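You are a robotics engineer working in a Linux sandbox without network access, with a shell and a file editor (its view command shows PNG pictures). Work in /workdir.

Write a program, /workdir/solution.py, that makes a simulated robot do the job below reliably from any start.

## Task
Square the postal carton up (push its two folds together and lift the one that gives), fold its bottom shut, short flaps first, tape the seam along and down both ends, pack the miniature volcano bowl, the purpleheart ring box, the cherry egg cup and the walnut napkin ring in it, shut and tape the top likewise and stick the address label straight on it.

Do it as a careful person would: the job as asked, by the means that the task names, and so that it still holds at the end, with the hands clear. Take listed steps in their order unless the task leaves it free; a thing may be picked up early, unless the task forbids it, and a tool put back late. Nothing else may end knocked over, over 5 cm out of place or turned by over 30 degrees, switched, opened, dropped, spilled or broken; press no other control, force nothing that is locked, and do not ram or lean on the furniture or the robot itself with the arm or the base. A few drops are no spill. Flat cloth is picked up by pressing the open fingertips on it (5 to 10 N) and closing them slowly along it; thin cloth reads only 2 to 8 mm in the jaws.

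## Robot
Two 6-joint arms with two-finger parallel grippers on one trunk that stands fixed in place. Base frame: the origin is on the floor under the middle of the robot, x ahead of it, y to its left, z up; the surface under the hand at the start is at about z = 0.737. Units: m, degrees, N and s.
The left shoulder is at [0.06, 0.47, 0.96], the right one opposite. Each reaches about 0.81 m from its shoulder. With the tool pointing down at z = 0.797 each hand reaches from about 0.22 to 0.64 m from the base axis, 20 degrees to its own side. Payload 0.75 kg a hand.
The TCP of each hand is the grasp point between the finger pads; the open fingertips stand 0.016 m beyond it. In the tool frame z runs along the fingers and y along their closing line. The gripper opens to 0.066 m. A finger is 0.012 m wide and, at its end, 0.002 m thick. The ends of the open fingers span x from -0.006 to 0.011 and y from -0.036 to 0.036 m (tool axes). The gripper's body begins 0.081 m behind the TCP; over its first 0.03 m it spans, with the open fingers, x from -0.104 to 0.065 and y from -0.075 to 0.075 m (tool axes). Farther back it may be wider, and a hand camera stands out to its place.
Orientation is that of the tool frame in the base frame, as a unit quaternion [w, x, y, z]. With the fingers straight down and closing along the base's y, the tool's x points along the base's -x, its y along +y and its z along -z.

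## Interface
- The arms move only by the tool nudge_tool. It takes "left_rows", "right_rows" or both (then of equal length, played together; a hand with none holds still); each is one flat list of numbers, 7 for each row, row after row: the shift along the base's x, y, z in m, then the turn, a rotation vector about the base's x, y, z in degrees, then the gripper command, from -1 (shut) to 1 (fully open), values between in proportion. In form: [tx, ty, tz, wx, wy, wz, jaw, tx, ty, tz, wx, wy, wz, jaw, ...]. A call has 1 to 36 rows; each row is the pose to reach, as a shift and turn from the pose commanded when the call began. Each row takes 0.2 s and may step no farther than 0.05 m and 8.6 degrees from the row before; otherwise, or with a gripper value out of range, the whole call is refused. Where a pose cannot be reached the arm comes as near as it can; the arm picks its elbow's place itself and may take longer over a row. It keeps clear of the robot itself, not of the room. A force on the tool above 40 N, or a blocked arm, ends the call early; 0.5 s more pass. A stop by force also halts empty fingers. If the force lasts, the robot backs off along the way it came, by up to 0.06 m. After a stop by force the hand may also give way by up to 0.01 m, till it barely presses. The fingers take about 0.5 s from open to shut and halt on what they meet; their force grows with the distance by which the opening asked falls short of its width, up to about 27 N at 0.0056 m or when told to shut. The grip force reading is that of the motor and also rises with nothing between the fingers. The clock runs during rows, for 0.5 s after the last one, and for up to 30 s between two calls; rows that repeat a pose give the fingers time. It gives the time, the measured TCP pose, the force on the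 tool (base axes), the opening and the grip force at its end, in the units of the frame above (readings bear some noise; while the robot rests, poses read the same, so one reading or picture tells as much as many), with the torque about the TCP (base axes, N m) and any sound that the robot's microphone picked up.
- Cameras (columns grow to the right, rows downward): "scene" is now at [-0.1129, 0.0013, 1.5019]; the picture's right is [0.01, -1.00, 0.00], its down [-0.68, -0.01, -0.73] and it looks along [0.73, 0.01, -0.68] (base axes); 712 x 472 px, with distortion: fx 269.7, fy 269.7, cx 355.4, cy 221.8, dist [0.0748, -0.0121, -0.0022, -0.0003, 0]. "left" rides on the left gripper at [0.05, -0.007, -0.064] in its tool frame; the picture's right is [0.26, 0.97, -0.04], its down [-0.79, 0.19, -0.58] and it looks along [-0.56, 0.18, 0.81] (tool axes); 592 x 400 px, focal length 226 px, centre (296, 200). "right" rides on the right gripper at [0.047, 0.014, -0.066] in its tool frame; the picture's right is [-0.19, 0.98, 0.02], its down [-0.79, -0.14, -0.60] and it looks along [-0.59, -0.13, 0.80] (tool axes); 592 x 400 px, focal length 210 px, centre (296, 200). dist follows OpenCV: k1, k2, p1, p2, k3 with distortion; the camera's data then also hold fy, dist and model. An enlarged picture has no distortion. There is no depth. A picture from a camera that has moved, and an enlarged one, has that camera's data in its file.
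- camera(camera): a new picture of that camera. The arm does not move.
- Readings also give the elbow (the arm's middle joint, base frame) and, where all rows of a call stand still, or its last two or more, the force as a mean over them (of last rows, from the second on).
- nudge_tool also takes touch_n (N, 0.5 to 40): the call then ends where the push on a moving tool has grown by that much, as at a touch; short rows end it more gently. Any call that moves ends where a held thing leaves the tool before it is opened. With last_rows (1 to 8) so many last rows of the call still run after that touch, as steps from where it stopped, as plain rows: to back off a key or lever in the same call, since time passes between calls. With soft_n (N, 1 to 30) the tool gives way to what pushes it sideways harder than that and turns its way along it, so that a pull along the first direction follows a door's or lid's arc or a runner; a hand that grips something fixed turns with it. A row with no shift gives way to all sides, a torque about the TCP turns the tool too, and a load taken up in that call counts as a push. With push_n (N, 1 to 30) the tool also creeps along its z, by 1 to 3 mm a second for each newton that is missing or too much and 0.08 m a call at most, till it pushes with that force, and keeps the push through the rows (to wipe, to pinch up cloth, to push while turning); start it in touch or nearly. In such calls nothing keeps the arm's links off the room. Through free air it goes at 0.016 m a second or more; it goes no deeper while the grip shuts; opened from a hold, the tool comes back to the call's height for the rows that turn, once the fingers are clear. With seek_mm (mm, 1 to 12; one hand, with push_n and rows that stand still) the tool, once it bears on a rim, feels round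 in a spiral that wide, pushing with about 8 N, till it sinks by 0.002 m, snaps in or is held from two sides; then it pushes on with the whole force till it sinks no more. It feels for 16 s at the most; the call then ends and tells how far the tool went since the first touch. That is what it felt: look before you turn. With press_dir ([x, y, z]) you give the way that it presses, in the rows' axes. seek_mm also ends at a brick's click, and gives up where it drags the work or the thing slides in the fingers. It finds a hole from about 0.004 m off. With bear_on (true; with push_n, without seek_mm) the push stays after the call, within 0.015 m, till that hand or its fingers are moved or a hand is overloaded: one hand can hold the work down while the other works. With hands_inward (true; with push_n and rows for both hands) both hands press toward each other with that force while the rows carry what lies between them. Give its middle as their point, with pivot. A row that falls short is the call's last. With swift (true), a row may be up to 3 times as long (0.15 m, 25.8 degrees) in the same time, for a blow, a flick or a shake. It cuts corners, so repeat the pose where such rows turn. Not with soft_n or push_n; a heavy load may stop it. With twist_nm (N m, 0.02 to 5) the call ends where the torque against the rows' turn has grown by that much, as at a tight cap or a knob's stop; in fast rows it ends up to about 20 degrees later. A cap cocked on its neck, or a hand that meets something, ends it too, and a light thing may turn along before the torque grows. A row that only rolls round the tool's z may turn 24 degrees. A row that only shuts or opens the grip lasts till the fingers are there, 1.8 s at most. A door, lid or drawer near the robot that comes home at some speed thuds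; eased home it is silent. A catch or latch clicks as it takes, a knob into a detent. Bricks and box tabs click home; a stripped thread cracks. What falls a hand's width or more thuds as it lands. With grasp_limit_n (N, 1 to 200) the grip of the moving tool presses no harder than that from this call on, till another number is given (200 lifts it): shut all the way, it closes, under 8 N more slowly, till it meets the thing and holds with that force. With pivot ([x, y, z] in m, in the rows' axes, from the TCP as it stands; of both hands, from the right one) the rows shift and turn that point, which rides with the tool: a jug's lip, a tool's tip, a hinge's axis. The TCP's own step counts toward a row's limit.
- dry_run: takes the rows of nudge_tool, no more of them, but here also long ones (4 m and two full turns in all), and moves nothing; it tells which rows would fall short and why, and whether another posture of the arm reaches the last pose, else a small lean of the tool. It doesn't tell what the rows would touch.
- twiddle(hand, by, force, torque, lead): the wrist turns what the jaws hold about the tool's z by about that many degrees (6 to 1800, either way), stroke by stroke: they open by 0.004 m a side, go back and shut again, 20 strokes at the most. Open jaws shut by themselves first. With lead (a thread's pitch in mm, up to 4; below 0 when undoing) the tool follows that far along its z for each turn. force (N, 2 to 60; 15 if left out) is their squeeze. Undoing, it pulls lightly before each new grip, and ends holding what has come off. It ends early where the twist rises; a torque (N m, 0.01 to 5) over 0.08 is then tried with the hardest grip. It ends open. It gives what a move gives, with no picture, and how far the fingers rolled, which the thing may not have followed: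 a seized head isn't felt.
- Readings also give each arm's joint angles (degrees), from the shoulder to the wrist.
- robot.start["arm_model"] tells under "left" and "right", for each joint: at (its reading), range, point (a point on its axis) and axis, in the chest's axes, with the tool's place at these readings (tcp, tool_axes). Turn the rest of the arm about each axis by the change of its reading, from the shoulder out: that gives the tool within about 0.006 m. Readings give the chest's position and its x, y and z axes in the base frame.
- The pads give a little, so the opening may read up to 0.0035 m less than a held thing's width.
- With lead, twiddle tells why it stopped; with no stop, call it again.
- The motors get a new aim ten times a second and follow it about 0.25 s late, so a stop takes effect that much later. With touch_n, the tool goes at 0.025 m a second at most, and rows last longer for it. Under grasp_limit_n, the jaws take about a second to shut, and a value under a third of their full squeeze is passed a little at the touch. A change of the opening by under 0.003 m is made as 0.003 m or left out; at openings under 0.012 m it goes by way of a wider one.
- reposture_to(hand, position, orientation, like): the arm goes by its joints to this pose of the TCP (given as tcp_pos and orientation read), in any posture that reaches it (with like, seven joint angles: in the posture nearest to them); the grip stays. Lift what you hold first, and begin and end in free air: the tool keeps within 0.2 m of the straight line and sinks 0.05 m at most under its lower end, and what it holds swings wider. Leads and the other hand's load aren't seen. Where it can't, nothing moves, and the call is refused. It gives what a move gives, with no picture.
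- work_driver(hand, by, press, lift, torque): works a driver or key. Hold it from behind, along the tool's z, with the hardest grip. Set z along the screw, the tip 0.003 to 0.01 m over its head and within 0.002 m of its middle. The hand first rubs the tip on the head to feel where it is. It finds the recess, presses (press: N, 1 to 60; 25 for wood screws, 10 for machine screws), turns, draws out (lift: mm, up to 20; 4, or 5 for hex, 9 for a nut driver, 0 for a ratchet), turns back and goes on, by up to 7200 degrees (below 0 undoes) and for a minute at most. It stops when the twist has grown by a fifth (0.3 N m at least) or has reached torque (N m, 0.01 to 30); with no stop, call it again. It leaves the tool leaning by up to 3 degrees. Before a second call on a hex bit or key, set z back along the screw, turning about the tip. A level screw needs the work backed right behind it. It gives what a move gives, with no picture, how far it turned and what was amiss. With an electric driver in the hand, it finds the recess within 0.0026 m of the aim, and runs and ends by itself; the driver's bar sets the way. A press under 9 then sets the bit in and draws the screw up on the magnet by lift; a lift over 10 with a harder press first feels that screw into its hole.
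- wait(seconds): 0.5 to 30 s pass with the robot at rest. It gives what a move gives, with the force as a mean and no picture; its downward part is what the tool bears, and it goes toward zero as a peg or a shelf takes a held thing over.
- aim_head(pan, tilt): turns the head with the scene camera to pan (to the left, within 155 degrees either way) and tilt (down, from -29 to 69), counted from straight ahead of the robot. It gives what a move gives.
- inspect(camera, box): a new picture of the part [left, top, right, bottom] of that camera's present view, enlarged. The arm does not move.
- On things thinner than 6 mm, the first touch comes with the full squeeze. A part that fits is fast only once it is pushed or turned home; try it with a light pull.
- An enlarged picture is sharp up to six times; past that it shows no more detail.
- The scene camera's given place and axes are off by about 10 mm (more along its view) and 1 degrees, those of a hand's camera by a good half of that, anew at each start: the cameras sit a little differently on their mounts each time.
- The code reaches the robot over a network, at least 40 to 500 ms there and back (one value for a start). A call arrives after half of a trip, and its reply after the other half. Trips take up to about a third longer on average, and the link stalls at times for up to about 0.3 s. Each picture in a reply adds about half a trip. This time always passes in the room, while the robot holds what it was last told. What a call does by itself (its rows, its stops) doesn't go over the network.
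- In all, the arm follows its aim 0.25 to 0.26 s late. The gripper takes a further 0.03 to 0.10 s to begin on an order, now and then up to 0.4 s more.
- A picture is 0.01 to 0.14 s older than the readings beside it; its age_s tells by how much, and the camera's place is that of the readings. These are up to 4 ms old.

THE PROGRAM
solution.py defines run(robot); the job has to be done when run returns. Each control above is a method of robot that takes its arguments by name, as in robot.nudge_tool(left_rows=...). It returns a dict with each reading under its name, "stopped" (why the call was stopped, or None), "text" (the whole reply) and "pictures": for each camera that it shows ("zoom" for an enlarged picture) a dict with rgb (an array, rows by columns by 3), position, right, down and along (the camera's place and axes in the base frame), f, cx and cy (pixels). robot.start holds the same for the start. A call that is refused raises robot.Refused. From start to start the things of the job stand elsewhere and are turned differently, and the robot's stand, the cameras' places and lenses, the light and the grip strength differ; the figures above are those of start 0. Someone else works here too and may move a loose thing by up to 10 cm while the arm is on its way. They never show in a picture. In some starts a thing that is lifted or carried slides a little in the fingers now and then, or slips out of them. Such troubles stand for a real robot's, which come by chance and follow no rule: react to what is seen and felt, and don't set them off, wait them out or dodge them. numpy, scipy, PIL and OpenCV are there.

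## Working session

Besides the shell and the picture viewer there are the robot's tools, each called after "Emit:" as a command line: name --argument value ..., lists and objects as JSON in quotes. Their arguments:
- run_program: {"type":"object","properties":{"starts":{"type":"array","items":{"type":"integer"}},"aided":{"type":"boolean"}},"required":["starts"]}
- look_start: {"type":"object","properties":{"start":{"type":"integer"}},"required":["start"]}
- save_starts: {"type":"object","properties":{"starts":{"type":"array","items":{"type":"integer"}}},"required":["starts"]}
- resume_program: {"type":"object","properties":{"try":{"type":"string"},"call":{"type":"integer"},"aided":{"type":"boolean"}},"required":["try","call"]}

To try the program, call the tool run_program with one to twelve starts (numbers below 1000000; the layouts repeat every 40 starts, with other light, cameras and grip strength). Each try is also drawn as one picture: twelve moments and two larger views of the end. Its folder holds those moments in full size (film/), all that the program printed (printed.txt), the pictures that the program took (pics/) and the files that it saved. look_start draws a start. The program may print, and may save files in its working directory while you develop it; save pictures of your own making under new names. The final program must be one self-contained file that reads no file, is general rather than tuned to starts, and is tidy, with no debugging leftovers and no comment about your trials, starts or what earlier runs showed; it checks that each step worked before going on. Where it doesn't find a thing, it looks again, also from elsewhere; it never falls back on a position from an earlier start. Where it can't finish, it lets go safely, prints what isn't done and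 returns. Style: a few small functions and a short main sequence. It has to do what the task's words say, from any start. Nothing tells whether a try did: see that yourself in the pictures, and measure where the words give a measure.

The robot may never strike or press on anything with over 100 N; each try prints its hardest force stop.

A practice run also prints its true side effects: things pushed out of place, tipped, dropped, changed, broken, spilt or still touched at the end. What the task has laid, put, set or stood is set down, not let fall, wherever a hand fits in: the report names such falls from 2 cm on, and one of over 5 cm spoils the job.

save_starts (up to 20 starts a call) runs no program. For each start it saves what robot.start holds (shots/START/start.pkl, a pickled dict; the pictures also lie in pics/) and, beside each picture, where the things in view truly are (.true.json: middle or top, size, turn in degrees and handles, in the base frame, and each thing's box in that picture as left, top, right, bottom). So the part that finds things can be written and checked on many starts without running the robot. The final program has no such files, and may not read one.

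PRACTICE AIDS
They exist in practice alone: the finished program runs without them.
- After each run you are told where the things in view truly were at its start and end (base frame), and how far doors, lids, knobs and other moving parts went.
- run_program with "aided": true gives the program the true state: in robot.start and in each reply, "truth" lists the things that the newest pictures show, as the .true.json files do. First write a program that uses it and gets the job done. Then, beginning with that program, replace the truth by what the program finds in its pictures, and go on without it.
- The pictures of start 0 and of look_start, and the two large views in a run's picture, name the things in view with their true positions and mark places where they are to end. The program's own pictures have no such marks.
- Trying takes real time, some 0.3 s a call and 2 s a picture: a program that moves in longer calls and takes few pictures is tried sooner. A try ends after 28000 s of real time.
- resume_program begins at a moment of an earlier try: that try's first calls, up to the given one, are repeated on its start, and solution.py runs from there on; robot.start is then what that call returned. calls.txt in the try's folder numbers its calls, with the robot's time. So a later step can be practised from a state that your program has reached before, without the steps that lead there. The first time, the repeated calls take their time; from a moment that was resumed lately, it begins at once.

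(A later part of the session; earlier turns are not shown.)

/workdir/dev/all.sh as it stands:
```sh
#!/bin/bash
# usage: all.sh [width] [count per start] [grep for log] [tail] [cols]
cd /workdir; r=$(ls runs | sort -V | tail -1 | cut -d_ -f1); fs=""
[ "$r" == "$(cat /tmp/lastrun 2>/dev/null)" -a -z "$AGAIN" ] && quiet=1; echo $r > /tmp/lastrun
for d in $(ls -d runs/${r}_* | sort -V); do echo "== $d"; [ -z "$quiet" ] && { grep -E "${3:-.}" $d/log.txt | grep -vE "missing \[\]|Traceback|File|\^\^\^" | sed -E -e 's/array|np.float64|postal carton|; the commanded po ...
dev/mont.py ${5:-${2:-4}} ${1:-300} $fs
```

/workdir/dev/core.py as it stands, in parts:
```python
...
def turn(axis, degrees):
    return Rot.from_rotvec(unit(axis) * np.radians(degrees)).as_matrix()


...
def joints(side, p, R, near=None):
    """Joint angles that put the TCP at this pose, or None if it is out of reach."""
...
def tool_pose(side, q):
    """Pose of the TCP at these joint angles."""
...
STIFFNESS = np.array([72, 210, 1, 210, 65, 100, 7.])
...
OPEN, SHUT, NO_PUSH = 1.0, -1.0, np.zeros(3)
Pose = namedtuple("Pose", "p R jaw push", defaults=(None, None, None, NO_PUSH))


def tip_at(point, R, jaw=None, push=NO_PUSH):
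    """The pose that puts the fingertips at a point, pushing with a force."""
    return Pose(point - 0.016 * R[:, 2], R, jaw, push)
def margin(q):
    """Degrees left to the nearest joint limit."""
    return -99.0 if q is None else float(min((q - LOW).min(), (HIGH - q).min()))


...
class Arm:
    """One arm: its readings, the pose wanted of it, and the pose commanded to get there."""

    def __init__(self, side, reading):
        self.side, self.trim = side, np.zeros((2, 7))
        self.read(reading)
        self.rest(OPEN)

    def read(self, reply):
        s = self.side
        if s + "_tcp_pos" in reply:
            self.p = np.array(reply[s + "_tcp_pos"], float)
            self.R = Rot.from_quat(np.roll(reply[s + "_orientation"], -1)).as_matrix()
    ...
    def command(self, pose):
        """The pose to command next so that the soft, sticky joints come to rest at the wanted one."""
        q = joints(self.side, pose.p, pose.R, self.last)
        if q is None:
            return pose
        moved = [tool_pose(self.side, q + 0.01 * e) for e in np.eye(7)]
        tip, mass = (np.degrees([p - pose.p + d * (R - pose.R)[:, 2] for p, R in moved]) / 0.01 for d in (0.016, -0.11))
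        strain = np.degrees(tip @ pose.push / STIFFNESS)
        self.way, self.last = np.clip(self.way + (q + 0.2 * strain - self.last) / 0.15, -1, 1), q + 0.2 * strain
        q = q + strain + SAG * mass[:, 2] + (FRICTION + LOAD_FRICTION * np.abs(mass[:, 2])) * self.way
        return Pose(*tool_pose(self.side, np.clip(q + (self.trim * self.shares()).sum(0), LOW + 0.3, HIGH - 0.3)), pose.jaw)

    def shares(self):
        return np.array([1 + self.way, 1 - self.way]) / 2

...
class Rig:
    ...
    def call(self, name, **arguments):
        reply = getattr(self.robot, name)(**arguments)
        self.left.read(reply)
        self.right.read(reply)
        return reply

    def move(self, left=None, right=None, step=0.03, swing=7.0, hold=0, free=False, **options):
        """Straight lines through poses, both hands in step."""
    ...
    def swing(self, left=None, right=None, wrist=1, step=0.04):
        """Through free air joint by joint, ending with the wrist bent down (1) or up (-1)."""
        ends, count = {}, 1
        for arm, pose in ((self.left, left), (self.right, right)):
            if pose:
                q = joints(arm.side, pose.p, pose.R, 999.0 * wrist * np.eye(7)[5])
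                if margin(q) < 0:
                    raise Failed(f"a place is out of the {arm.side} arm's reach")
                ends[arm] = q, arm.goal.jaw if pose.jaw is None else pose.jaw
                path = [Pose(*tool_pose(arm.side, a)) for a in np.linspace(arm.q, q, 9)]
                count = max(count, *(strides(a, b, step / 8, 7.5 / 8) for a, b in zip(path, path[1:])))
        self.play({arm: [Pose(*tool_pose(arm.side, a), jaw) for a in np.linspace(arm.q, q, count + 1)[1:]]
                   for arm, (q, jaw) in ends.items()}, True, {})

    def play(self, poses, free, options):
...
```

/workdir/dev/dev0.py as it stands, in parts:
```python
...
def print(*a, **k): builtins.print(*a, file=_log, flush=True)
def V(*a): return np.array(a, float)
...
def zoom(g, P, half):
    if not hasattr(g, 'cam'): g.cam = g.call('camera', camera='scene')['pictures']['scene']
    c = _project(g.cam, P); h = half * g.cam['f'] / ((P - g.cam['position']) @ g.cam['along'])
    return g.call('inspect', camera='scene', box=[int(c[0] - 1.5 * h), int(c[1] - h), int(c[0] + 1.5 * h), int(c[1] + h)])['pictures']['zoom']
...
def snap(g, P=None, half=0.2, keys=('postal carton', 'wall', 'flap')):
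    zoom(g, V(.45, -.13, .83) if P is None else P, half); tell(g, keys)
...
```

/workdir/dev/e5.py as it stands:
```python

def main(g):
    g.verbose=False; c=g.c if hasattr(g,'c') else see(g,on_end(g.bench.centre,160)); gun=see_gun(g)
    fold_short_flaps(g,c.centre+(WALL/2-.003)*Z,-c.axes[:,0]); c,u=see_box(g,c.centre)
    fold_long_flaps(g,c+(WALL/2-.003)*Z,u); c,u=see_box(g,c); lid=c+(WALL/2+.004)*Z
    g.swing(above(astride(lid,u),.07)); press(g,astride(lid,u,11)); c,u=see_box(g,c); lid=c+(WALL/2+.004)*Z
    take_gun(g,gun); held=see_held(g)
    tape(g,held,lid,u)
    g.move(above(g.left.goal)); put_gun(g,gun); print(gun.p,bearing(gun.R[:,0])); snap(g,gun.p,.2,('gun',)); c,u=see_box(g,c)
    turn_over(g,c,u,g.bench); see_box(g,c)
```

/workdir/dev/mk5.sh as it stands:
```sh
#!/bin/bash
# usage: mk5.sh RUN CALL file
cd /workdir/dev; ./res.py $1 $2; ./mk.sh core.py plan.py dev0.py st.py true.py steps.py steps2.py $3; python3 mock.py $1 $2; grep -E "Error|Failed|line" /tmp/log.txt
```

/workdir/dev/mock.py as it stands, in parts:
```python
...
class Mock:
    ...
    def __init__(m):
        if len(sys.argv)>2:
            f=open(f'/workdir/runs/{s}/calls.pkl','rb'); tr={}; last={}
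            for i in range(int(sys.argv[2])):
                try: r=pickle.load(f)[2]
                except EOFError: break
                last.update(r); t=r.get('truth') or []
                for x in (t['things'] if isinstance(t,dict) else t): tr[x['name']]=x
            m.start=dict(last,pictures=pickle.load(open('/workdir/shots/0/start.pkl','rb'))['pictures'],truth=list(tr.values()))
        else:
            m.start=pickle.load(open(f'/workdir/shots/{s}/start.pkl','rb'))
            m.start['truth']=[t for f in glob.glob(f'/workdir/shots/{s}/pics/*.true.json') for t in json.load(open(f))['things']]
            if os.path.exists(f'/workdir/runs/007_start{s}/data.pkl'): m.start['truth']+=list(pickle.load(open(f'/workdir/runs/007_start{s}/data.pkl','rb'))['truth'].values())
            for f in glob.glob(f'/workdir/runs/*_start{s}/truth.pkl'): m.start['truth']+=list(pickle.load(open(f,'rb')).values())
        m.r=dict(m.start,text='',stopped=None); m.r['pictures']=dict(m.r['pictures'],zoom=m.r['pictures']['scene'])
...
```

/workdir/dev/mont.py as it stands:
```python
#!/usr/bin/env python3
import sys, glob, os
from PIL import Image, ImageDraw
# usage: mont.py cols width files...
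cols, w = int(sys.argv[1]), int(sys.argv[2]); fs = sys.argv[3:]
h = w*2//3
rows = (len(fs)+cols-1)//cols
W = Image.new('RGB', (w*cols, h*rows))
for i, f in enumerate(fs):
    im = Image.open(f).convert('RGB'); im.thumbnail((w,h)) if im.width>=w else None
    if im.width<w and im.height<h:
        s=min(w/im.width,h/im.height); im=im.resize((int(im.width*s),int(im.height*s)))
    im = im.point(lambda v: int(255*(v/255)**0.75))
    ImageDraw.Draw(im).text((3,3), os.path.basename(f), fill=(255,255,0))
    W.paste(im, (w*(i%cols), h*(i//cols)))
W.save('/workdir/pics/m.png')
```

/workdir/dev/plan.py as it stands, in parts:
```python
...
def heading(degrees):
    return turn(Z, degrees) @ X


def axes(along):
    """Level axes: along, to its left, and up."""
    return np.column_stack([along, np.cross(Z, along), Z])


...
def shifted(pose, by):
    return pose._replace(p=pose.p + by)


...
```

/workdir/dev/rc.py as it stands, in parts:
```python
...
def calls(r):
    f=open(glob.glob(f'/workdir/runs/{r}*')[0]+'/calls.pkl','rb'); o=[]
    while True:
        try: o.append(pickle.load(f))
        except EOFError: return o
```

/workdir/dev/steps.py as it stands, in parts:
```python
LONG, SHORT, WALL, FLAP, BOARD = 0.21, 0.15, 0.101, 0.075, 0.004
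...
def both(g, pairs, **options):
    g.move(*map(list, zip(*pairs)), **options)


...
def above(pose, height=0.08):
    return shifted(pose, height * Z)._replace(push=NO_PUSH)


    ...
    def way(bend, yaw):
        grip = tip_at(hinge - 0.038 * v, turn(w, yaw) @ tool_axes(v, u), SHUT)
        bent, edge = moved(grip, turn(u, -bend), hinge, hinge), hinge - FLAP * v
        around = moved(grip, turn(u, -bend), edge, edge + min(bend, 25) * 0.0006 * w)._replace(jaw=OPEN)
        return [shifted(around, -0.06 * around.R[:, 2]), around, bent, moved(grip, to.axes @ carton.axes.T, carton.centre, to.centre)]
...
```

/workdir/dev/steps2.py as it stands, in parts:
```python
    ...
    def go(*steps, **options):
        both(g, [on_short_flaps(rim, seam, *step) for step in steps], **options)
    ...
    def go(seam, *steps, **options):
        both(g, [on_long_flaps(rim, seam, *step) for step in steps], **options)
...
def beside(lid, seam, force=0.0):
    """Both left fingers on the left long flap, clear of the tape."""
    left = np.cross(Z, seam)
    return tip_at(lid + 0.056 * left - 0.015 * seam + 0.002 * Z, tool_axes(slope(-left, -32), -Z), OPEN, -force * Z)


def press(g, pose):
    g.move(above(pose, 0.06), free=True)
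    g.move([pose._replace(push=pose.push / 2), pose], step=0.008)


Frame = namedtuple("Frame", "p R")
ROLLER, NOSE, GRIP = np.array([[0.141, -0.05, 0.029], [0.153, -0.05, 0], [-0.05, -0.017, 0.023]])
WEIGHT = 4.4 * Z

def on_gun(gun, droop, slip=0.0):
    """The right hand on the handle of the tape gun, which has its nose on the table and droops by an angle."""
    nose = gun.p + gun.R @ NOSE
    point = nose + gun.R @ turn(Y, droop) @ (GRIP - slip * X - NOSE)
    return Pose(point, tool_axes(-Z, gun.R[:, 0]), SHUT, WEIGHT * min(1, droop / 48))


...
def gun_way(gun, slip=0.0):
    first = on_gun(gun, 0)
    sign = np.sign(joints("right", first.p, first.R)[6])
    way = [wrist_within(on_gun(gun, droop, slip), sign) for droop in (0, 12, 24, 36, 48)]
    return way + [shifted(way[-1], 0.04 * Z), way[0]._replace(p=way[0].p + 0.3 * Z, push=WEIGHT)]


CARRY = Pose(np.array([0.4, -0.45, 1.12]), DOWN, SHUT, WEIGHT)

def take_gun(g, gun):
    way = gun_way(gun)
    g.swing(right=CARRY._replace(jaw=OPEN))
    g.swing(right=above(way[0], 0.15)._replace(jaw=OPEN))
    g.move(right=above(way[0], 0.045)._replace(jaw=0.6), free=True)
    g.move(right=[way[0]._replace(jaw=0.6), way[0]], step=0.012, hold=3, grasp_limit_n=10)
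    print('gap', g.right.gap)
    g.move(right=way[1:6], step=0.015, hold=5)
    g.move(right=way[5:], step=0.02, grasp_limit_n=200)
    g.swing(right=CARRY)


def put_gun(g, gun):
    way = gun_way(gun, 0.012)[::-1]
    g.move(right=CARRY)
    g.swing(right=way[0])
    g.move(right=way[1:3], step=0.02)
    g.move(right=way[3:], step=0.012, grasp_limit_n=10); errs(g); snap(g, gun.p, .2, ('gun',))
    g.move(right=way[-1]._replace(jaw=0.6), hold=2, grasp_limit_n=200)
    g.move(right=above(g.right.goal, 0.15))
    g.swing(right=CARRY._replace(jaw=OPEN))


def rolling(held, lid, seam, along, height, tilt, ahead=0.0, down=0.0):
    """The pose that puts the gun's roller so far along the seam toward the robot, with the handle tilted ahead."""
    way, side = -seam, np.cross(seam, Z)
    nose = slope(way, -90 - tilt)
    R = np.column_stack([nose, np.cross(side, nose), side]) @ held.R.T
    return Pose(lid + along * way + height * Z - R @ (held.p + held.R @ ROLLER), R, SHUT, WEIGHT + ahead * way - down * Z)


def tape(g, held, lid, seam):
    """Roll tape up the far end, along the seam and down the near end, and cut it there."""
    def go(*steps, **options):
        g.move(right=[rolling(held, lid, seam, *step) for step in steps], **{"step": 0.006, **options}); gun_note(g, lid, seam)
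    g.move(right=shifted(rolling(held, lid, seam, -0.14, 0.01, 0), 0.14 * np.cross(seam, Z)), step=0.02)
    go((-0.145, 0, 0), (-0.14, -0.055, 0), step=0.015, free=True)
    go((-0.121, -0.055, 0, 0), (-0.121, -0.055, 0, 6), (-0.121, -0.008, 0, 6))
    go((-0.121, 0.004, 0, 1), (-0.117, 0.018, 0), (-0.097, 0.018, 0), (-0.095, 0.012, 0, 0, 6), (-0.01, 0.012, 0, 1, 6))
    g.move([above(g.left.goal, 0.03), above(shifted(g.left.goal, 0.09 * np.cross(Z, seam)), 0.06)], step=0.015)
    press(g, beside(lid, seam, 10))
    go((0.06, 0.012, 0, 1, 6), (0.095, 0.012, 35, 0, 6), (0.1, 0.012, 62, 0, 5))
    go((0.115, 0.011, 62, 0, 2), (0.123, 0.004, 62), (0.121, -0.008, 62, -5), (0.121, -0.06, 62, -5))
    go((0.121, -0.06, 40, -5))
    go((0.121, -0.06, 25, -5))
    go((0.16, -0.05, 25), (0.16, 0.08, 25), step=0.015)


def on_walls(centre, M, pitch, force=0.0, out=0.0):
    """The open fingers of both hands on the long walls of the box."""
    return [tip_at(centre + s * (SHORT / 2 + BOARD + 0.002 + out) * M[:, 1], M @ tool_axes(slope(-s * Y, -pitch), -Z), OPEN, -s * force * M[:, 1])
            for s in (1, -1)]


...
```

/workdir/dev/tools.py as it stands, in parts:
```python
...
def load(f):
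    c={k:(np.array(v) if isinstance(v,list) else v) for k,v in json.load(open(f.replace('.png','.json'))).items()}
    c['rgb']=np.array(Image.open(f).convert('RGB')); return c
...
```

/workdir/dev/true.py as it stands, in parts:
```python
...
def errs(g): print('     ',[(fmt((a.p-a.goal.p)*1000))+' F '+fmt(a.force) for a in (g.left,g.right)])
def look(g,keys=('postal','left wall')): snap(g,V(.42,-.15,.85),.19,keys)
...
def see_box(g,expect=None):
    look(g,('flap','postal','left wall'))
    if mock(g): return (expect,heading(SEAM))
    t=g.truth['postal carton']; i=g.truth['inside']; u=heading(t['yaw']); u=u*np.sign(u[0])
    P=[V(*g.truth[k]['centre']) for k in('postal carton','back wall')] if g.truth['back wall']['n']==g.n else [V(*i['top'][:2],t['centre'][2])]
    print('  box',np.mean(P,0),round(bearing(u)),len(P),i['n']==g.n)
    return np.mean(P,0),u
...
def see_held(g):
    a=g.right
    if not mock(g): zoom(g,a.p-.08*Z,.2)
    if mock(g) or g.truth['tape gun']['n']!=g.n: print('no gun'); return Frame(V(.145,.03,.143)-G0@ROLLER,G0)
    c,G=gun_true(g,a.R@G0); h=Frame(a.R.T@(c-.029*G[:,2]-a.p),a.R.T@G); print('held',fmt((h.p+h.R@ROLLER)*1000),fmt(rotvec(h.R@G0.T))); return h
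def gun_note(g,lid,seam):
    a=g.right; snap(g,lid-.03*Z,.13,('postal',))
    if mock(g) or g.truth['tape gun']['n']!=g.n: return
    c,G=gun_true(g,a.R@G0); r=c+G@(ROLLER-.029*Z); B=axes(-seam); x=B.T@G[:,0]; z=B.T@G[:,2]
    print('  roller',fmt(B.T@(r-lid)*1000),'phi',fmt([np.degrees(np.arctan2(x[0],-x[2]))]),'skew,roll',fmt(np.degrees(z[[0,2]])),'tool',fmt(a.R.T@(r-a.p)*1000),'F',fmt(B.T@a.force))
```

View /workdir/pics/m.png

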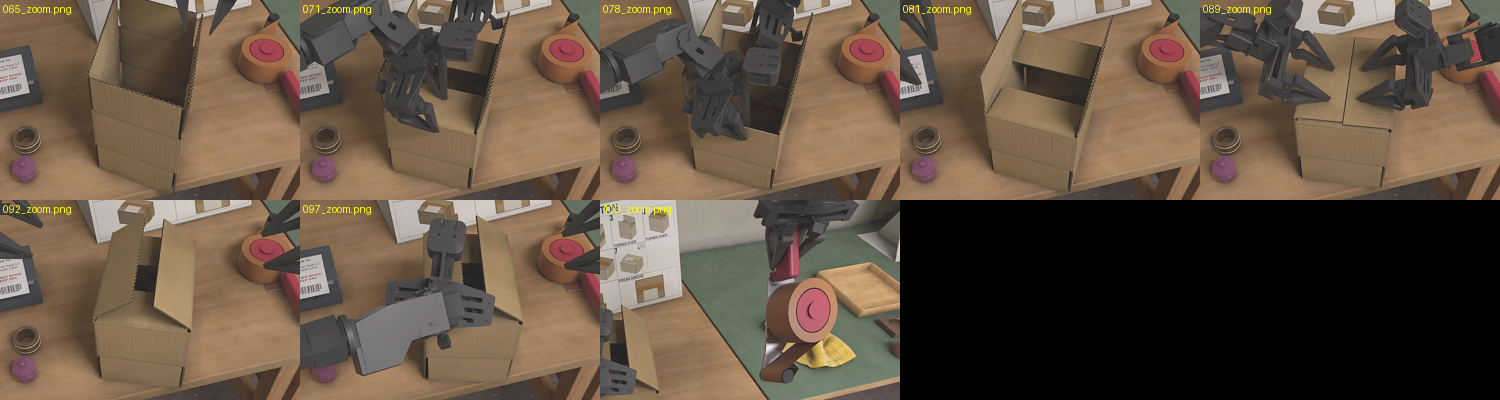

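```bash
cd /workdir/dev && sed -i 's/^BENCH, SEAM = .*/BENCH, SEAM = np.array([0.40, -0.125, 0]), -18/' steps.py && python3 - <<'E'
s=open('core.py').read()
s=s.replace("""        self.play({arm: [Pose(*tool_pose(arm.side, a), jaw) for a in np.linspace(arm.q, q, count + 1)[1:]]
                   for arm, (q, jaw) in ends.items()}, True, {})
""","""        self.play({arm: arm.arc(q, jaw, count) for arm, (q, jaw) in ends.items()}, True, {})
""")
s=s.replace("""    def shares(self):""","""    def arc(self, q, jaw, count):
        \"\"\"The poses on the way to these joint angles, raised where the fingertips would dip.\"\"\"
        poses = [Pose(*tool_pose(self.side, a), jaw, self.goal.push) for a in np.linspace(self.q, q, count + 1)]
        lowest = np.array([p[2] + 0.016 * R[2, 2] - 0.033 * abs(R[2, 1]) for p, R, _, _ in poses])
        lifts = np.maximum(0, np.linspace(lowest[0], lowest[-1], count + 1) - lowest)
        return [next((shifted(pose, share * lift * Z) for share in (1, 0.75, 0.5, 0.25)
                      if margin(joints(self.side, pose.p + share * lift * Z, pose.R)) > 2), pose)
                for pose, lift in zip(poses[1:], lifts[1:])]

    def shares(self):""")
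open('core.py','w').write(s)
s=open('steps2.py').read()
s=s.replace("-0.14, 0.01, 0), 0.14","-0.14, 0.01, 6), 0.14").replace("go((-0.145, 0, 0), (-0.14, -0.055, 0),","go((-0.145, -0.02, 6), (-0.14, -0.055, 6),")
s=s.replace("go((-0.121, -0.055, 0, 0), (-0.121, -0.055, 0, 6), (-0.121, -0.008, 0, 6))","go((-0.121, -0.058, 6, 0), (-0.121, -0.058, 6, 6), (-0.121, -0.012, 6, 6))")
s=s.replace("go((-0.121, 0.004, 0, 1), (-0.117, 0.018, 0), (-0.097, 0.018, 0), (-0.095, 0.012, 0, 0, 6), (-0.01, 0.012, 0, 1, 6))","go((-0.121, 0.004, 10, 1), (-0.117, 0.018, 10), (-0.097, 0.018, 10), (-0.095, 0.012, 10, 0, 6), (-0.02, 0.012, 0, 1, 6))")
s=s.replace("go((0.06, 0.012, 0, 1, 6),","go((0.06, 0.012, 10, 1, 6),")
open('steps2.py','w').write(s)
s=open('e5.py').read()
a=s.index("    fold_short"); b=s.index("    g.swing(above(astr")
s=s[:a]+"    c,u=see_box(g,c.centre); lid=c+(WALL/2+.004)*Z\n"+s[b:].replace(",.07))",",.08))")
open('e6.py','w').write(s)
E
grep -n "inspect" ../runs/064_start23/calls.txt | sed -n '14,20p' | cut -c1-60; ./mk5.sh 064_start23 73 e6.py
```

```text
71:71 136.3 s inspect
73:73 140.1 s inspect
77:77 147.9 s inspect
87:87 177.0 s inspect
/workdir/runs/064_start23 73
mock done
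le "<string>", line 435, in run
  File "<string>", line 859, in main
  File "<string>", line 787, in take_gun
  File "<string>", line 778, in gun_way
TypeError: 'NoneType' object is not subscriptable
```

```bash
cd /workdir/dev && python3 - <<'E'
s=open('mock.py').read()
s=s.replace("for i in range(int(sys.argv[2])):","last=pickle.load(open(f'/workdir/runs/{s}/start.pkl','rb'))\n            for i in range(int(sys.argv[2])-pickle.load(open(f'/workdir/runs/{s}/states.pkl','rb'))[0]):")
open('mock.py','w').write(s)
E
./mk5.sh 064_start23 73 e6.py
```

```text
/workdir/runs/064_start23 73
mock done
```

Emit:
resume_program --try "064_start23" --call 73 --aided true

```text
start 23: the program ran to its end; ended at 280 s after 62 calls; force stops 1, the hardest at 41 N; side effects: pk carton front bottom is still touched; picture: runs/065_start23/film.png
truly, at the start (base frame, m): postal carton middle [0.464, -0.086, 0.748], turned -92.0 degrees; miniature volcano bowl middle [0.308, 0.203, 0.757], turned 6.0 degrees; postal carton inside top [0.42, -0.085, 0.825], turned -92.0 degrees; purpleheart ring box middle [0.367, 0.11, 0.767], turned -79.0 degrees; cherry egg cup middle [0.395, 0.184, 0.767], turned 90.0 degrees; walnut napkin ring middle [0.436, 0.104, 0.762], turned -62.0 degrees; address label middle [0.56, 0.132, 0.821], turned -82.0 degrees; jaw screw middle [0.415, 0.323, 0.78], turned 167.0 degrees; jaw screw middle [0.37, 0.333, 0.78], turned 167.0 degrees; red hex key middle [0.557, 0.29, 0.803], turned -103.0 degrees; jaw screw middle [0.459, 0.313, 0.78], turned 167.0 degrees; postal carton front bottom flap middle [0.376, -0.083, 0.748], turned to 0.0 degrees (shut 90.0, open 0.0); postal carton left bottom flap middle [0.381, -0.053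, 0.754], turned to 0.0 degrees (shut 90.0, open 0.0); postal carton back bottom flap middle [0.37, -0.233, 0.757], turned to 0.0 degrees (shut 90.0, open 0.0); jaw screw middle [0.504, 0.302, 0.78], turned 167.0 degrees; screw rack middle [0.459, 0.313, 0.765], turned -103.0 degrees
truly, at the end (base frame, m): postal carton middle [0.506, -0.088, 0.873], turned 160.0 degrees; miniature volcano bowl middle [0.308, 0.203, 0.757], turned 6.0 degrees; postal carton inside top [0.48, -0.161, 0.917], turned 160.0 degrees; purpleheart ring box middle [0.367, 0.11, 0.767], turned -79.0 degrees; cherry egg cup middle [0.395, 0.184, 0.767], turned 90.0 degrees; walnut napkin ring middle [0.436, 0.104, 0.762], turned -62.0 degrees; address label middle [0.56, 0.132, 0.821], turned -82.0 degrees; postal carton right bottom flap middle [0.411, -0.138, 0.919], turned to 90.5 degrees (shut 90.0, open 0.0); postal carton back bottom flap middle [0.46, -0.195, 0.923], turned to 89.6 degrees (shut 90.0, open 0.0); postal carton right wall middle [0.376, -0.123, 0.873], turned to 87.4 degrees (shut 90.0, open 0.0); postal carton front bottom flap middle [0.493, -0.124, 0.923], turned to 90.3 degrees (shut 90.0, open 0.0); postal carton back wall middle [0.447, -0.231, 0.873], turned to 92.6 degrees (shut 90.0, open 0.0); postal carton left bottom flap middle [0.542, -0.181, 0.919], turned to 90.2 degrees (shut 90.0, open 0.0); postal carton right top flap middle [0.376, -0.123, 0.788], turned to 0.0 degrees (shut 90.0, open 0.0); postal carton back top flap middle [0.448, -0.229, 0.784], turned to 2.2 degrees (shut 90.0, open 0.0); postal carton front top flap middle [0.505, -0.089, 0.784], turned to 1.6 degrees (shut 90.0, open 0.0)
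truly, parts that move: postal carton front bottom flap turns from 90 (shut) to 0 (open) degrees: 0 at the start, -1.4 to 90.3 on the way, 90.3 at the end; postal carton left bottom flap turns from 90 (shut) to 0 (open) degrees: 0 at the start, 0 to 150.5 on the way, 90.2 at the end; postal carton back bottom flap turns from 90 (shut) to 0 (open) degrees: 0 at the start, -7 to 90.4 on the way, 89.6 at the end; postal carton right bottom flap turns from 90 (shut) to 0 (open) degrees: 0 at the start, 0 to 150.2 on the way, 90.5 at the end; postal carton back wall turns from 90 (shut) to 0 (open) degrees: 103.2 at the start, 91.7 to 103.2 on the way, 92.6 at the end; postal carton right wall turns from 90 (shut) to 0 (open) degrees: 76.8 at the start, 76.8 to 88.3 on the way, 87.4 at the end; postal carton left wall turns from 90 (shut) to 0 (open) degrees: 76.8 at the start, 76.8 to 88.3 on the way, 87.4 at the end; postal carton back top flap turns from 90 (shut) to 0 (open) degrees: 0.1 at the start, 0.1 to 2.5 on the way, 2.2 at the end
```

```bash
cd /workdir && dev/all.sh 300 28 . 20 5
```

```text
== runs/065_start23
 T 75 bbf:52 btf:1 fbf:52 ftf:0 lbf:90 lw:88 0.437, -0.057, 0.873] yaw 163.0 tilt 90 rbf:91
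 box 0.4125 -0.13 0.873 ] -17 2 True
 T 79 bbf:90 btf:1 fbf:90 lbf:90 lw:88 0.437, -0.057, 0.873] yaw 163.0 tilt 90 rbf:91 rtf:0
 box 0.4125 -0.13 0.873 ] -17 2 True
gap 0.0231
held 144 35 135 -4 -1 -3
 T 92 0.437, -0.057, 0.873] yaw 163.0 tilt 90
 roller -146 -1 -50 phi -8 skew,roll 2 0 tool 140 27 131 F -9 -8 -1
 T 94 0.437, -0.057, 0.873] yaw 163.0 tilt 90
 roller -120 -9 -1 phi -9 skew,roll -1 0 tool 139 26 131 F 2 6 -7
 T 96 0.437, -0.057, 0.873] yaw 163.0 tilt 90
 roller -19 -1 10 phi -1 skew,roll 3 1 tool 137 29 134 F -6 -5 0
 ! 97 heard: rip]
 ! 100 heard: snap, rip]
 ! 101 heard: rip T102 0.436, -0.058, 0.873] yaw 163.0 tilt 90
 roller 107 11 9 phi -62 skew,roll 1 4 tool 151 38 124 F -1 -3 2
 T 104 0.436, -0.058, 0.873] yaw 163.0 tilt 90
 roller 124 32 -71 phi -58 skew,roll 9 4 tool 159 45 112 F 2 -0 -1
 T 106 0.436, -0.058, 0.873] yaw 163.0 tilt 90
 roller 127 23 -61 phi -36 skew,roll 7 5 tool 156 48 113 F 1 0 -8
 ! 107 heard: snap T108 0.436, -0.058, 0.873] yaw 163.0 tilt 90
 roller 134 11 -50 phi -22 skew,roll 5 4 tool 151 46 116 F 4 0 -4
 T 110 0.436, -0.058, 0.873] yaw 163.0 tilt 90
 roller 183 16 85 phi -21 skew,roll 4 4 tool 150 48 115 F -1 6 -8
 -1 1 -3 F -1 1 -3, -1 -1 -2 F 0 -0 7 T117 tape gun 0.52, -0.436, 0.775] yaw 6.0 tilt 0
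 0.531 -0.439 0.746] 2.0
 T 122 
 T 123 bbf:90 fbf:90 ftf:-0 lbf:90 lw:87 0.436, -0.058, 0.873] yaw 163.0 tilt 90 rbf:91 rtf:0
 box 0.411 -0.131 0.873] -17 2 True
 1 2 -5 F 2 6 -3, -2 -1 -1 F -2 -7 -3 T128 lw:87 0.438, -0.059, 0.873] yaw 162.0 tilt 90
 -17 -13 24 F -9 13 14, -5 10 26 F -10 -5 27 T130 lw:87 0.467, -0.072, 0.873] yaw 161.0 tilt 90
 -21 -16 -2 F 9 -7 -1, -3 5 2 F 0 -0 -4 T132 0.505, -0.091, 0.873] yaw 160.0 tilt 90
 ! 133 stopped in row 9 (right hand): the force on the tool passed its limit at 41 N (the readings are from after the stop)
uper().play(poses, free, options)
 raise Failed("a thing slipped from the hand" if slip else "a move was cut short")
<run_path>.Failed: a move was cut short
```

View /workdir/pics/m.png

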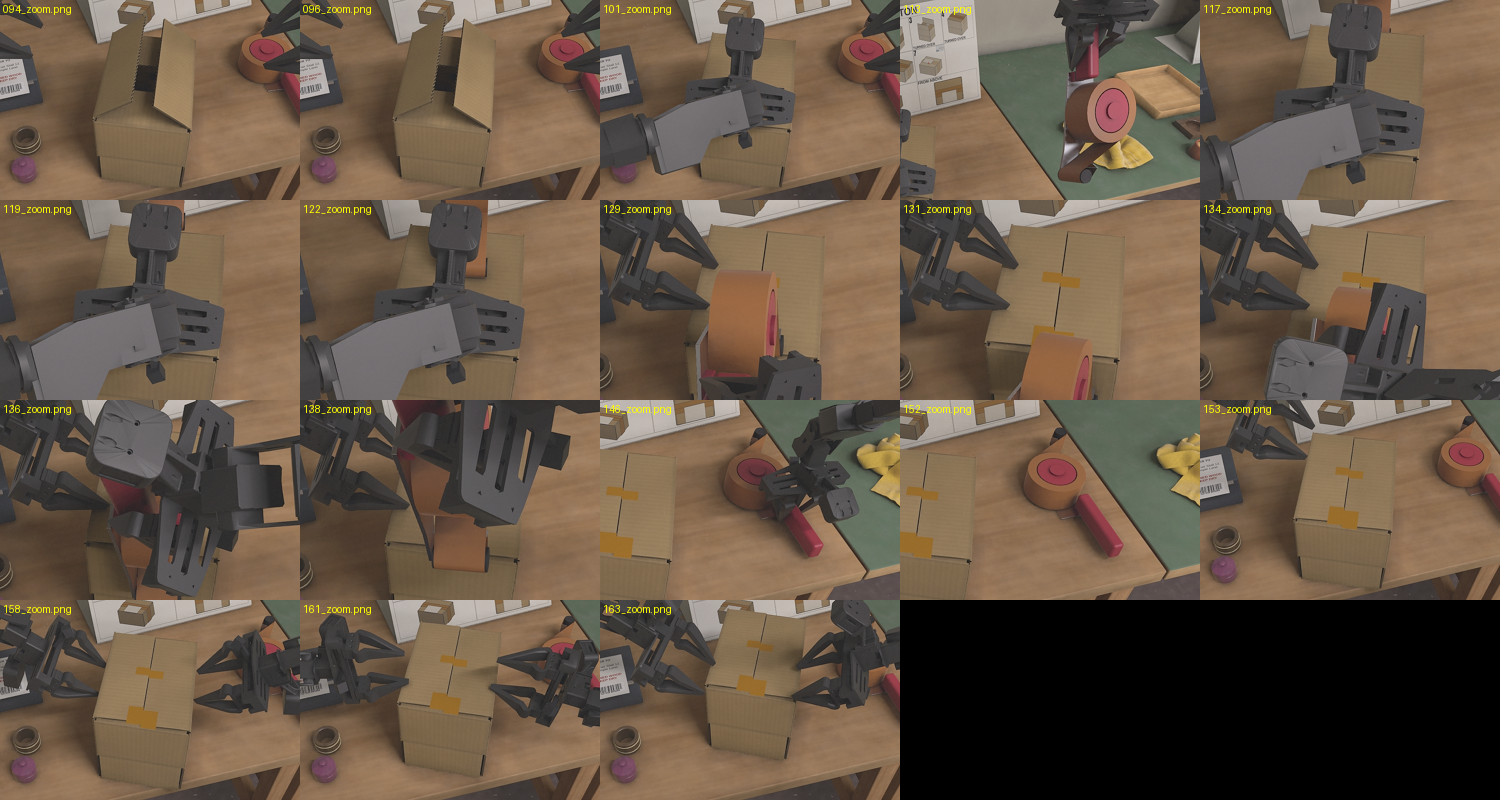

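```bash
cd /workdir && cat > dev/cl.py <<'E'
#!/usr/bin/env python3
import sys,pickle,numpy as np
d='/workdir/runs/'+sys.argv[1]; n=pickle.load(open(d+'/states.pkl','rb'))[0]; f=open(d+'/calls.pkl','rb')
F=lambda v,k=1:' '.join('%.0f'%(x*k) for x in v)
while True:
    try: name,k,r=pickle.load(f)
    except EOFError: break
    n+=1
    if int(sys.argv[2])<=n<=int(sys.argv[3]) and name!='inspect':
        print(n,name[:5],r.get('clock'),*[f"{s[0]}: {F(r[s+'_tcp_pos'],1000)} F {F(r[s+'_contact_force'])} M {F(r[s+'_moment'],100)} g {r[s+'_finger_gap']*1000:.1f} {r[s+'_grip_force']}" for s in('left','right') if s[0] in (sys.argv[4:] or 'lr')])
E
chmod +x dev/cl.py; dev/cl.py 065_start23 83 109 r; dev/cl.py 065_start23 124 129; d=runs/065_start23; dev/mont.py 2 600 $d/pics/158_zoom.png $d/pics/131_zoom.png
```

```text
83 nudge 159.6 r: 481 -460 815 F 1 0 2 M -4 7 6 g 52.5 0.1
84 nudge 164.3 r: 480 -459 767 F -1 0 2 M 3 -3 -7 g 23.1 9.5
85 nudge 168.9 r: 566 -457 949 F 0 0 -7 M -12 17 6 g 22.6 9.9
86 nudge 171.3 r: 481 -459 1065 F 8 0 -2 M -12 18 4 g 22.1 32.3
87 nudge 175.5 r: 420 -450 1110 F 7 0 -1 M -7 -39 -3 g 22.1 31.7
88 nudge 177.1 r: 401 -449 1120 F 6 -0 -1 M 5 -37 -4 g 22.1 31.7
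90 nudge 180.2 r: 521 -292 1141 F -7 -1 -8 M 5 27 1 g 22.1 32.2
91 nudge 183.4 r: 562 -158 1070 F 11 4 -1 M -1 19 1 g 22.1 31.9
93 nudge 186.9 r: 535 -143 1120 F -4 -5 -7 M -4 -43 8 g 22.1 31.2
95 nudge 191.7 r: 464 -128 1128 F 7 3 0 M 4 -7 0 g 22.1 31.7
97 nudge 194.6 r: 463 -128 1129 F 6 3 -1 M 5 0 1 g 22.1 31.0
98 nudge 197.7 r: 463 -128 1129 F 5 3 0 M 11 2 -1 g 22.1 31.5
99 nudge 200.5 r: 462 -128 1129 F 5 3 -1 M 11 -1 1 g 22.1 31.7
100 nudge 208.3 r: 270 -72 1121 F 2 4 1 M 0 5 2 g 22.1 31.3
101 nudge 213.3 r: 168 -39 1060 F 2 2 2 M 11 -17 32 g 22.1 31.3
103 nudge 217.4 r: 161 -39 988 F -2 1 -1 M 18 40 -15 g 21.8 30.9
105 nudge 220.7 r: 215 -54 1042 F -1 0 -8 M 20 17 -7 g 21.8 30.9
107 nudge 223.2 r: 254 -65 1068 F -4 1 -4 M 15 38 -14 g 21.8 30.7
109 nudge 226.3 r: 209 -53 1203 F -1 -6 -8 M 25 11 -1 g 21.8 30.6
124 nudge 258.1 l: 454 12 976 F 9 -4 -1 M -5 -3 -7 g 66.0 0.1 r: 370 -300 995 F 3 0 -0 M 1 -1 12 g 66.0 0.1
125 nudge 260.1 l: 462 35 940 F 2 0 2 M 5 -4 -7 g 66.0 0.1 r: 359 -296 939 F 1 -0 3 M -3 -5 2 g 66.0 0.0
126 nudge 261.4 l: 444 -22 882 F -7 5 2 M 6 3 -6 g 66.0 0.0 r: 380 -240 883 F -3 -2 2 M 5 5 5 g 66.0 0.0
127 nudge 263.8 l: 439 -39 907 F 2 6 -3 M -10 -4 -8 g 66.0 0.1 r: 381 -222 911 F -2 -7 -3 M -3 -3 17 g 66.0 0.1
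129 nudge 270.1 l: 411 -46 960 F -9 13 14 M 49 42 -2 g 64.0 0.1 r: 362 -206 962 F -10 -5 27 M -7 54 -3 g 62.4 0.1
```

View /workdir/pics/m.png

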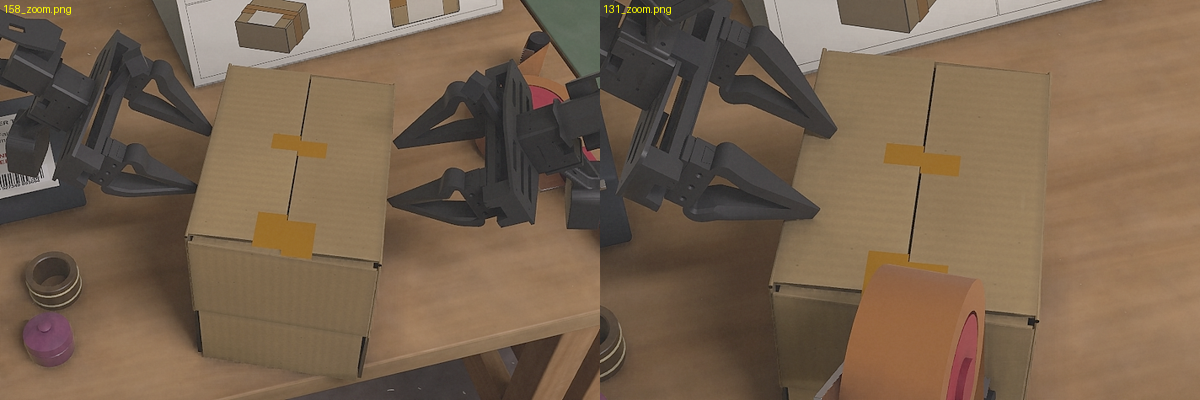

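```bash
cd /workdir/dev && python3 - <<'E'
s=open('core.py').read()
s=s.replace("""        tip, mass = (np.degrees([p - pose.p + d * (R - pose.R)[:, 2] for p, R in moved]) / 0.01 for d in (0.016, -0.11))
        strain = np.degrees(tip @ pose.push / STIFFNESS)
""","""        tip, mass, load = (np.degrees([p - pose.p + (R - pose.R) @ point for p, R in moved]) / 0.01
                           for point in (self.tool.tip, -0.11 * Z, self.tool.centre))
        strain = np.degrees((tip @ pose.push + load[:, 2] * self.tool.weight) / STIFFNESS)
""")
s=s.replace("""NO_PUSH))

""","""NO_PUSH))
Tool = namedtuple("Tool", "tip centre weight")
FINGERS = Tool(0.016 * Z, 0 * Z, 0.0)

""",1)
s=s.replace('''get there."""

    def __init__''','''get there."""
    tool = FINGERS

    def __init__''')
s=s.replace("jaw, self.goal.push) for a in","jaw) for a in")
open('core.py','w').write(s)
s=open('steps2.py').read()
s=s.replace("ROLLER, NOSE, GRIP = np.array([[0.141, -0.05, 0.029], [0.153, -0.05, 0], [-0.05, -0.017, 0.023]])\nWEIGHT = 4.4 * Z",
"ROLLER, NOSE, GRIP = np.array([[0.141, -0.05, 0.029], [0.153, -0.05, 0], [-0.05, -0.017, 0.023]])\nGUN = Tool(np.array([0.144, 0.033, 0.137]), np.array([0.085, -0.02, 0.085]), 4.4)")
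s=s.replace(", WEIGHT * min(1, droop / 48))",")").replace(", push=WEIGHT)",")").replace("SHUT, WEIGHT)","SHUT)").replace("WEIGHT + ahead","ahead")
s=s.replace("    g.move(right=way[1:6]","    g.right.tool = GUN\n    g.move(right=way[1:6]").replace("    g.move(right=way[3:], step","    g.right.tool = FINGERS\n    g.move(right=way[3:], step")
a=s.index("    go((-0.121, -0.058, 6, 0)"); b=s.index("def on_walls")
s=s[:a]+'''    go((-0.121, -0.058, 6, 0), (-0.121, -0.058, 6, 6.5))
    go((-0.121, -0.008, 6, 6.5))
    go((-0.121, 0.0, 6, 1), (-0.117, 0.018, 10), (-0.1, 0.018, 10), (-0.098, 0.012, 10, 0, 10))
    go((-0.02, 0.012, 0, 1, 10))
    g.move([above(g.left.goal, 0.03), above(shifted(g.left.goal, 0.09 * np.cross(Z, seam)), 0.06)], step=0.015)
    press(g, beside(lid, seam, 10))
    go((0.06, 0.012, 10, 1, 10), (0.1, 0.012, 20, 0, 9))
    go((0.1, 0.012, 62, 0, 4))
    go((0.115, 0.011, 62, 0, 2), (0.123, 0.004, 62), (0.121, -0.004, 62, -6))
    go((0.121, -0.06, 62, -6))
    go((0.121, -0.06, 40, -5))
    go((0.121, -0.06, 25, -4))
    go((0.16, -0.05, 25), (0.16, 0.08, 25), step=0.015)


'''+s[b:]
open('steps2.py','w').write(s)
t=open('true.py').read()
t=t.replace("snap(g,lid-.03*Z,.13,('postal',))","zoom(g,lid-.03*Z,.13)")
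open('true.py','w').write(t)
open('e6.py','w').write('''
def main(g):
    g.verbose=False; gun=Frame(V(.531,-.439,g.T),axes(heading(2))); c,u=V(.4125,-.13,.873),heading(-17); lid=c+(WALL/2+.004)*Z
    g.right.tool=GUN; held=see_held(g)
    tape(g,held,lid,u)
    g.move(above(g.left.goal)); put_gun(g,gun); c,u=see_box(g,c)
    for ang,pitch,F in((180,-35,8),(180,-20,8),(0,35,6)):
        at=lambda p,f,out=0: on_walls(p,axes(u)@turn(Y,ang),pitch,f,out)
        g.swing(*(above(p,.08) for p in at(c,0,.09))); both(g,[at(c,0,.02)],free=True)
        both(g,[at(c,0),at(c,F)],step=.008); errs(g)
        both(g,[at(c+.025*Z,F)],step=.004); errs(g); look(g)
        g.call('wait',seconds=2); look(g)
        both(g,[at(c,F),at(c,0),at(c,0,.02),at(c+.08*Z,0,.09)],step=.01)
''')
E
./mk5.sh 065_start23 89 e6.py
```

```text
/workdir/runs/065_start23 89
mock done
```

Emit:
resume_program --try "065_start23" --call 89 --aided true

```text
start 23: the program ran to its end; ended at 307 s after 68 calls; force stops 0; side effects: none; picture: runs/066_start23/film.png
truly, at the start (base frame, m): postal carton middle [0.464, -0.086, 0.748], turned -92.0 degrees; miniature volcano bowl middle [0.308, 0.203, 0.757], turned 6.0 degrees; postal carton inside top [0.42, -0.085, 0.825], turned -92.0 degrees; purpleheart ring box middle [0.367, 0.11, 0.767], turned -79.0 degrees; cherry egg cup middle [0.395, 0.184, 0.767], turned 90.0 degrees; walnut napkin ring middle [0.436, 0.104, 0.762], turned -62.0 degrees; address label middle [0.56, 0.132, 0.821], turned -82.0 degrees; jaw screw middle [0.415, 0.323, 0.78], turned 167.0 degrees; jaw screw middle [0.37, 0.333, 0.78], turned 167.0 degrees; red hex key middle [0.557, 0.29, 0.803], turned -103.0 degrees; jaw screw middle [0.459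, 0.313, 0.78], turned 167.0 degrees; postal carton front bottom flap middle [0.376, -0.083, 0.748], turned to 0.0 degrees (shut 90.0, open 0.0); postal carton left bottom flap middle [0.381, -0.053, 0.754], turned to 0.0 degrees (shut 90.0, open 0.0); postal carton back bottom flap middle [0.37, -0.233, 0.757], turned to 0.0 degrees (shut 90.0, open 0.0); jaw screw middle [0.504, 0.302, 0.78], turned 167.0 degrees; screw rack middle [0.459, 0.313, 0.765], turned -103.0 degrees
truly, at the end (base frame, m): postal carton middle [0.435, -0.058, 0.873], turned 163.0 degrees; miniature volcano bowl middle [0.308, 0.203, 0.757], turned 6.0 degrees; postal carton inside top [0.412, -0.131, 0.917], turned 163.0 degrees; purpleheart ring box middle [0.367, 0.11, 0.767], turned -79.0 degrees; cherry egg cup middle [0.395, 0.184, 0.767], turned 90.0 degrees; walnut napkin ring middle [0.436, 0.104, 0.762], turned -62.0 degrees; address label middle [0.56, 0.132, 0.821], turned -82.0 degrees; postal carton back wall middle [0.386, -0.203, 0.873], turned to 91.7 degrees (shut 90.0, open 0.0); postal carton front bottom flap middle [0.424, -0.094, 0.923], turned to 90.3 degrees (shut 90.0, open 0.0); postal carton back bottom flap middle [0.397, -0.167, 0.923], turned to 90.3 degrees (shut 90.0, open 0.0); postal carton left bottom flap middle [0.476, -0.15, 0.919], turned to 90.2 degrees (shut 90.0, open 0.0); postal carton right bottom flap middle [0.344, -0.111, 0.919], turned to 90.6 degrees (shut 90.0, open 0.0); postal carton front top flap middle [0.435, -0.058, 0.784], turned to 0.1 degrees (shut 90.0, open 0.0); postal carton back top flap middle [0.386, -0.203, 0.784], turned to 0.8 degrees (shut 90.0, open 0.0); postal carton left wall middle [0.512, -0.162, 0.873],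 turned to 88.3 degrees (shut 90.0, open 0.0); postal carton right wall middle [0.308, -0.099, 0.873], turned to 88.3 degrees (shut 90.0, open 0.0)
truly, parts that move: postal carton front bottom flap turns from 90 (shut) to 0 (open) degrees: 0 at the start, 0 to 90.4 on the way, 90.3 at the end; postal carton left bottom flap turns from 90 (shut) to 0 (open) degrees: 0 at the start, 0 to 90.5 on the way, 90.2 at the end; postal carton back bottom flap turns from 90 (shut) to 0 (open) degrees: 0 at the start, 0 to 90.3 on the way, 90.3 at the end; postal carton back wall turns from 90 (shut) to 0 (open) degrees: 91.8 at the start, 91.7 to 91.8 on the way, 91.7 at the end; postal carton right bottom flap turns from 90 (shut) to 0 (open) degrees: 90.7 at the start, 90.6 to 90.7 on the way, 90.6 at the end; postal carton right wall turns from 90 (shut) to 0 (open) degrees: 88.2 at the start, 88.2 to 88.3 on the way, 88.3 at the end; postal carton back top flap turns from 90 (shut) to 0 (open) degrees: 0.9 at the start, 0.2 to 1.2 on the way, 0.8 at the end; postal carton left wall turns from 90 (shut) to 0 (open) degrees: 88.2 at the start, 88.2 to 88.3 on the way, 88.3 at the end
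```

```bash
cd /workdir && dev/all.sh 300 28 . 15 5
```

```text
== runs/066_start23
held 144 35 135 -4 -1 -3
 roller -149 -1 -49 phi -8 skew,roll 1 0 tool 140 26 131 F -8 -7 -2
 ! 95 heard: rip]
 roller -120 -6 -55 phi -8 skew,roll 5 0 tool 141 12 134 F -9 -3 -4
 ! 97 heard: rip]
 roller -115 -10 0 phi -7 skew,roll 5 -1 tool 139 14 135 F 3 5 -7
 roller -112 9 6 phi -14 skew,roll 1 2 tool 142 16 133 F -3 -3 -0
 ! 101 heard: rip]
 roller -42 2 11 phi -7 skew,roll 1 1 tool 139 14 134 F -5 -4 5
 ! 106 heard: rip, rip, rip, rip]
 roller 93 7 10 phi -23 skew,roll 2 2 tool 142 22 131 F -1 -5 0
 ! 108 heard: rip]
 roller 101 14 10 phi -64 skew,roll 3 3 tool 153 26 127 F -1 1 -0
 roller 100 21 11 phi -66 skew,roll 4 5 tool 152 40 125 F 1 0 -1
 roller 80 19 10 phi -80 skew,roll 5 7 tool 159 10 122 F 1 -2 10
 roller 63 28 12 phi -59 skew,roll 1 13 tool 165 1 111 F 0 0 5
 roller 53 25 11 phi -44 skew,roll -3 12 tool 165 -2 108 F 2 3 9
 ! 118 heard: snap]
 roller 183 33 85 phi -21 skew,roll 6 8 tool 163 52 102 F -0 7 -8
 1 -0 -2 F 6 -6 0, -1 -2 -2 F 2 0 -0 T126 tape gun 0.526, -0.437, 0.776] yaw 6.0 tilt 2
 T 131 bbf:90 btf:1 fbf:90 ftf:0 lbf:90 lw:88 0.436, -0.056, 0.873] yaw 164.0 tilt 90 rbf:91 rtf:0
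 box 0.4125 -0.1295 0.873 ] -16 2 True
 4 4 -3 F -0 13 1, -0 0 -1 F -6 -12 -1]
 3 4 -6 F 3 10 -3, -2 1 -2 F -4 -10 -5 T137 lw:88 0.437, -0.055, 0.873] yaw 163.0 tilt 90
 T 139 lw:88 0.437, -0.055, 0.873] yaw 163.0 tilt 90
 6 -0 6 F -0 13 8, -2 3 -2 F -5 -9 0]
 3 0 -2 F 7 6 -4, -5 4 -2 F -3 -8 -4 T145 lw:88 0.436, -0.056, 0.873] yaw 163.0 tilt 90
 T 147 lw:88 0.436, -0.056, 0.873] yaw 163.0 tilt 90
 -1 -1 -0 F 0 8 0, -0 2 -0 F -5 -8 1]
 -4 -1 -5 F 1 5 -4, -2 2 -1 F -2 -7 -3 T154 lw:88 0.435, -0.058, 0.873] yaw 163.0 tilt 90
 T 156 lw:88 0.435, -0.058, 0.873] yaw 163.0 tilt 90
```

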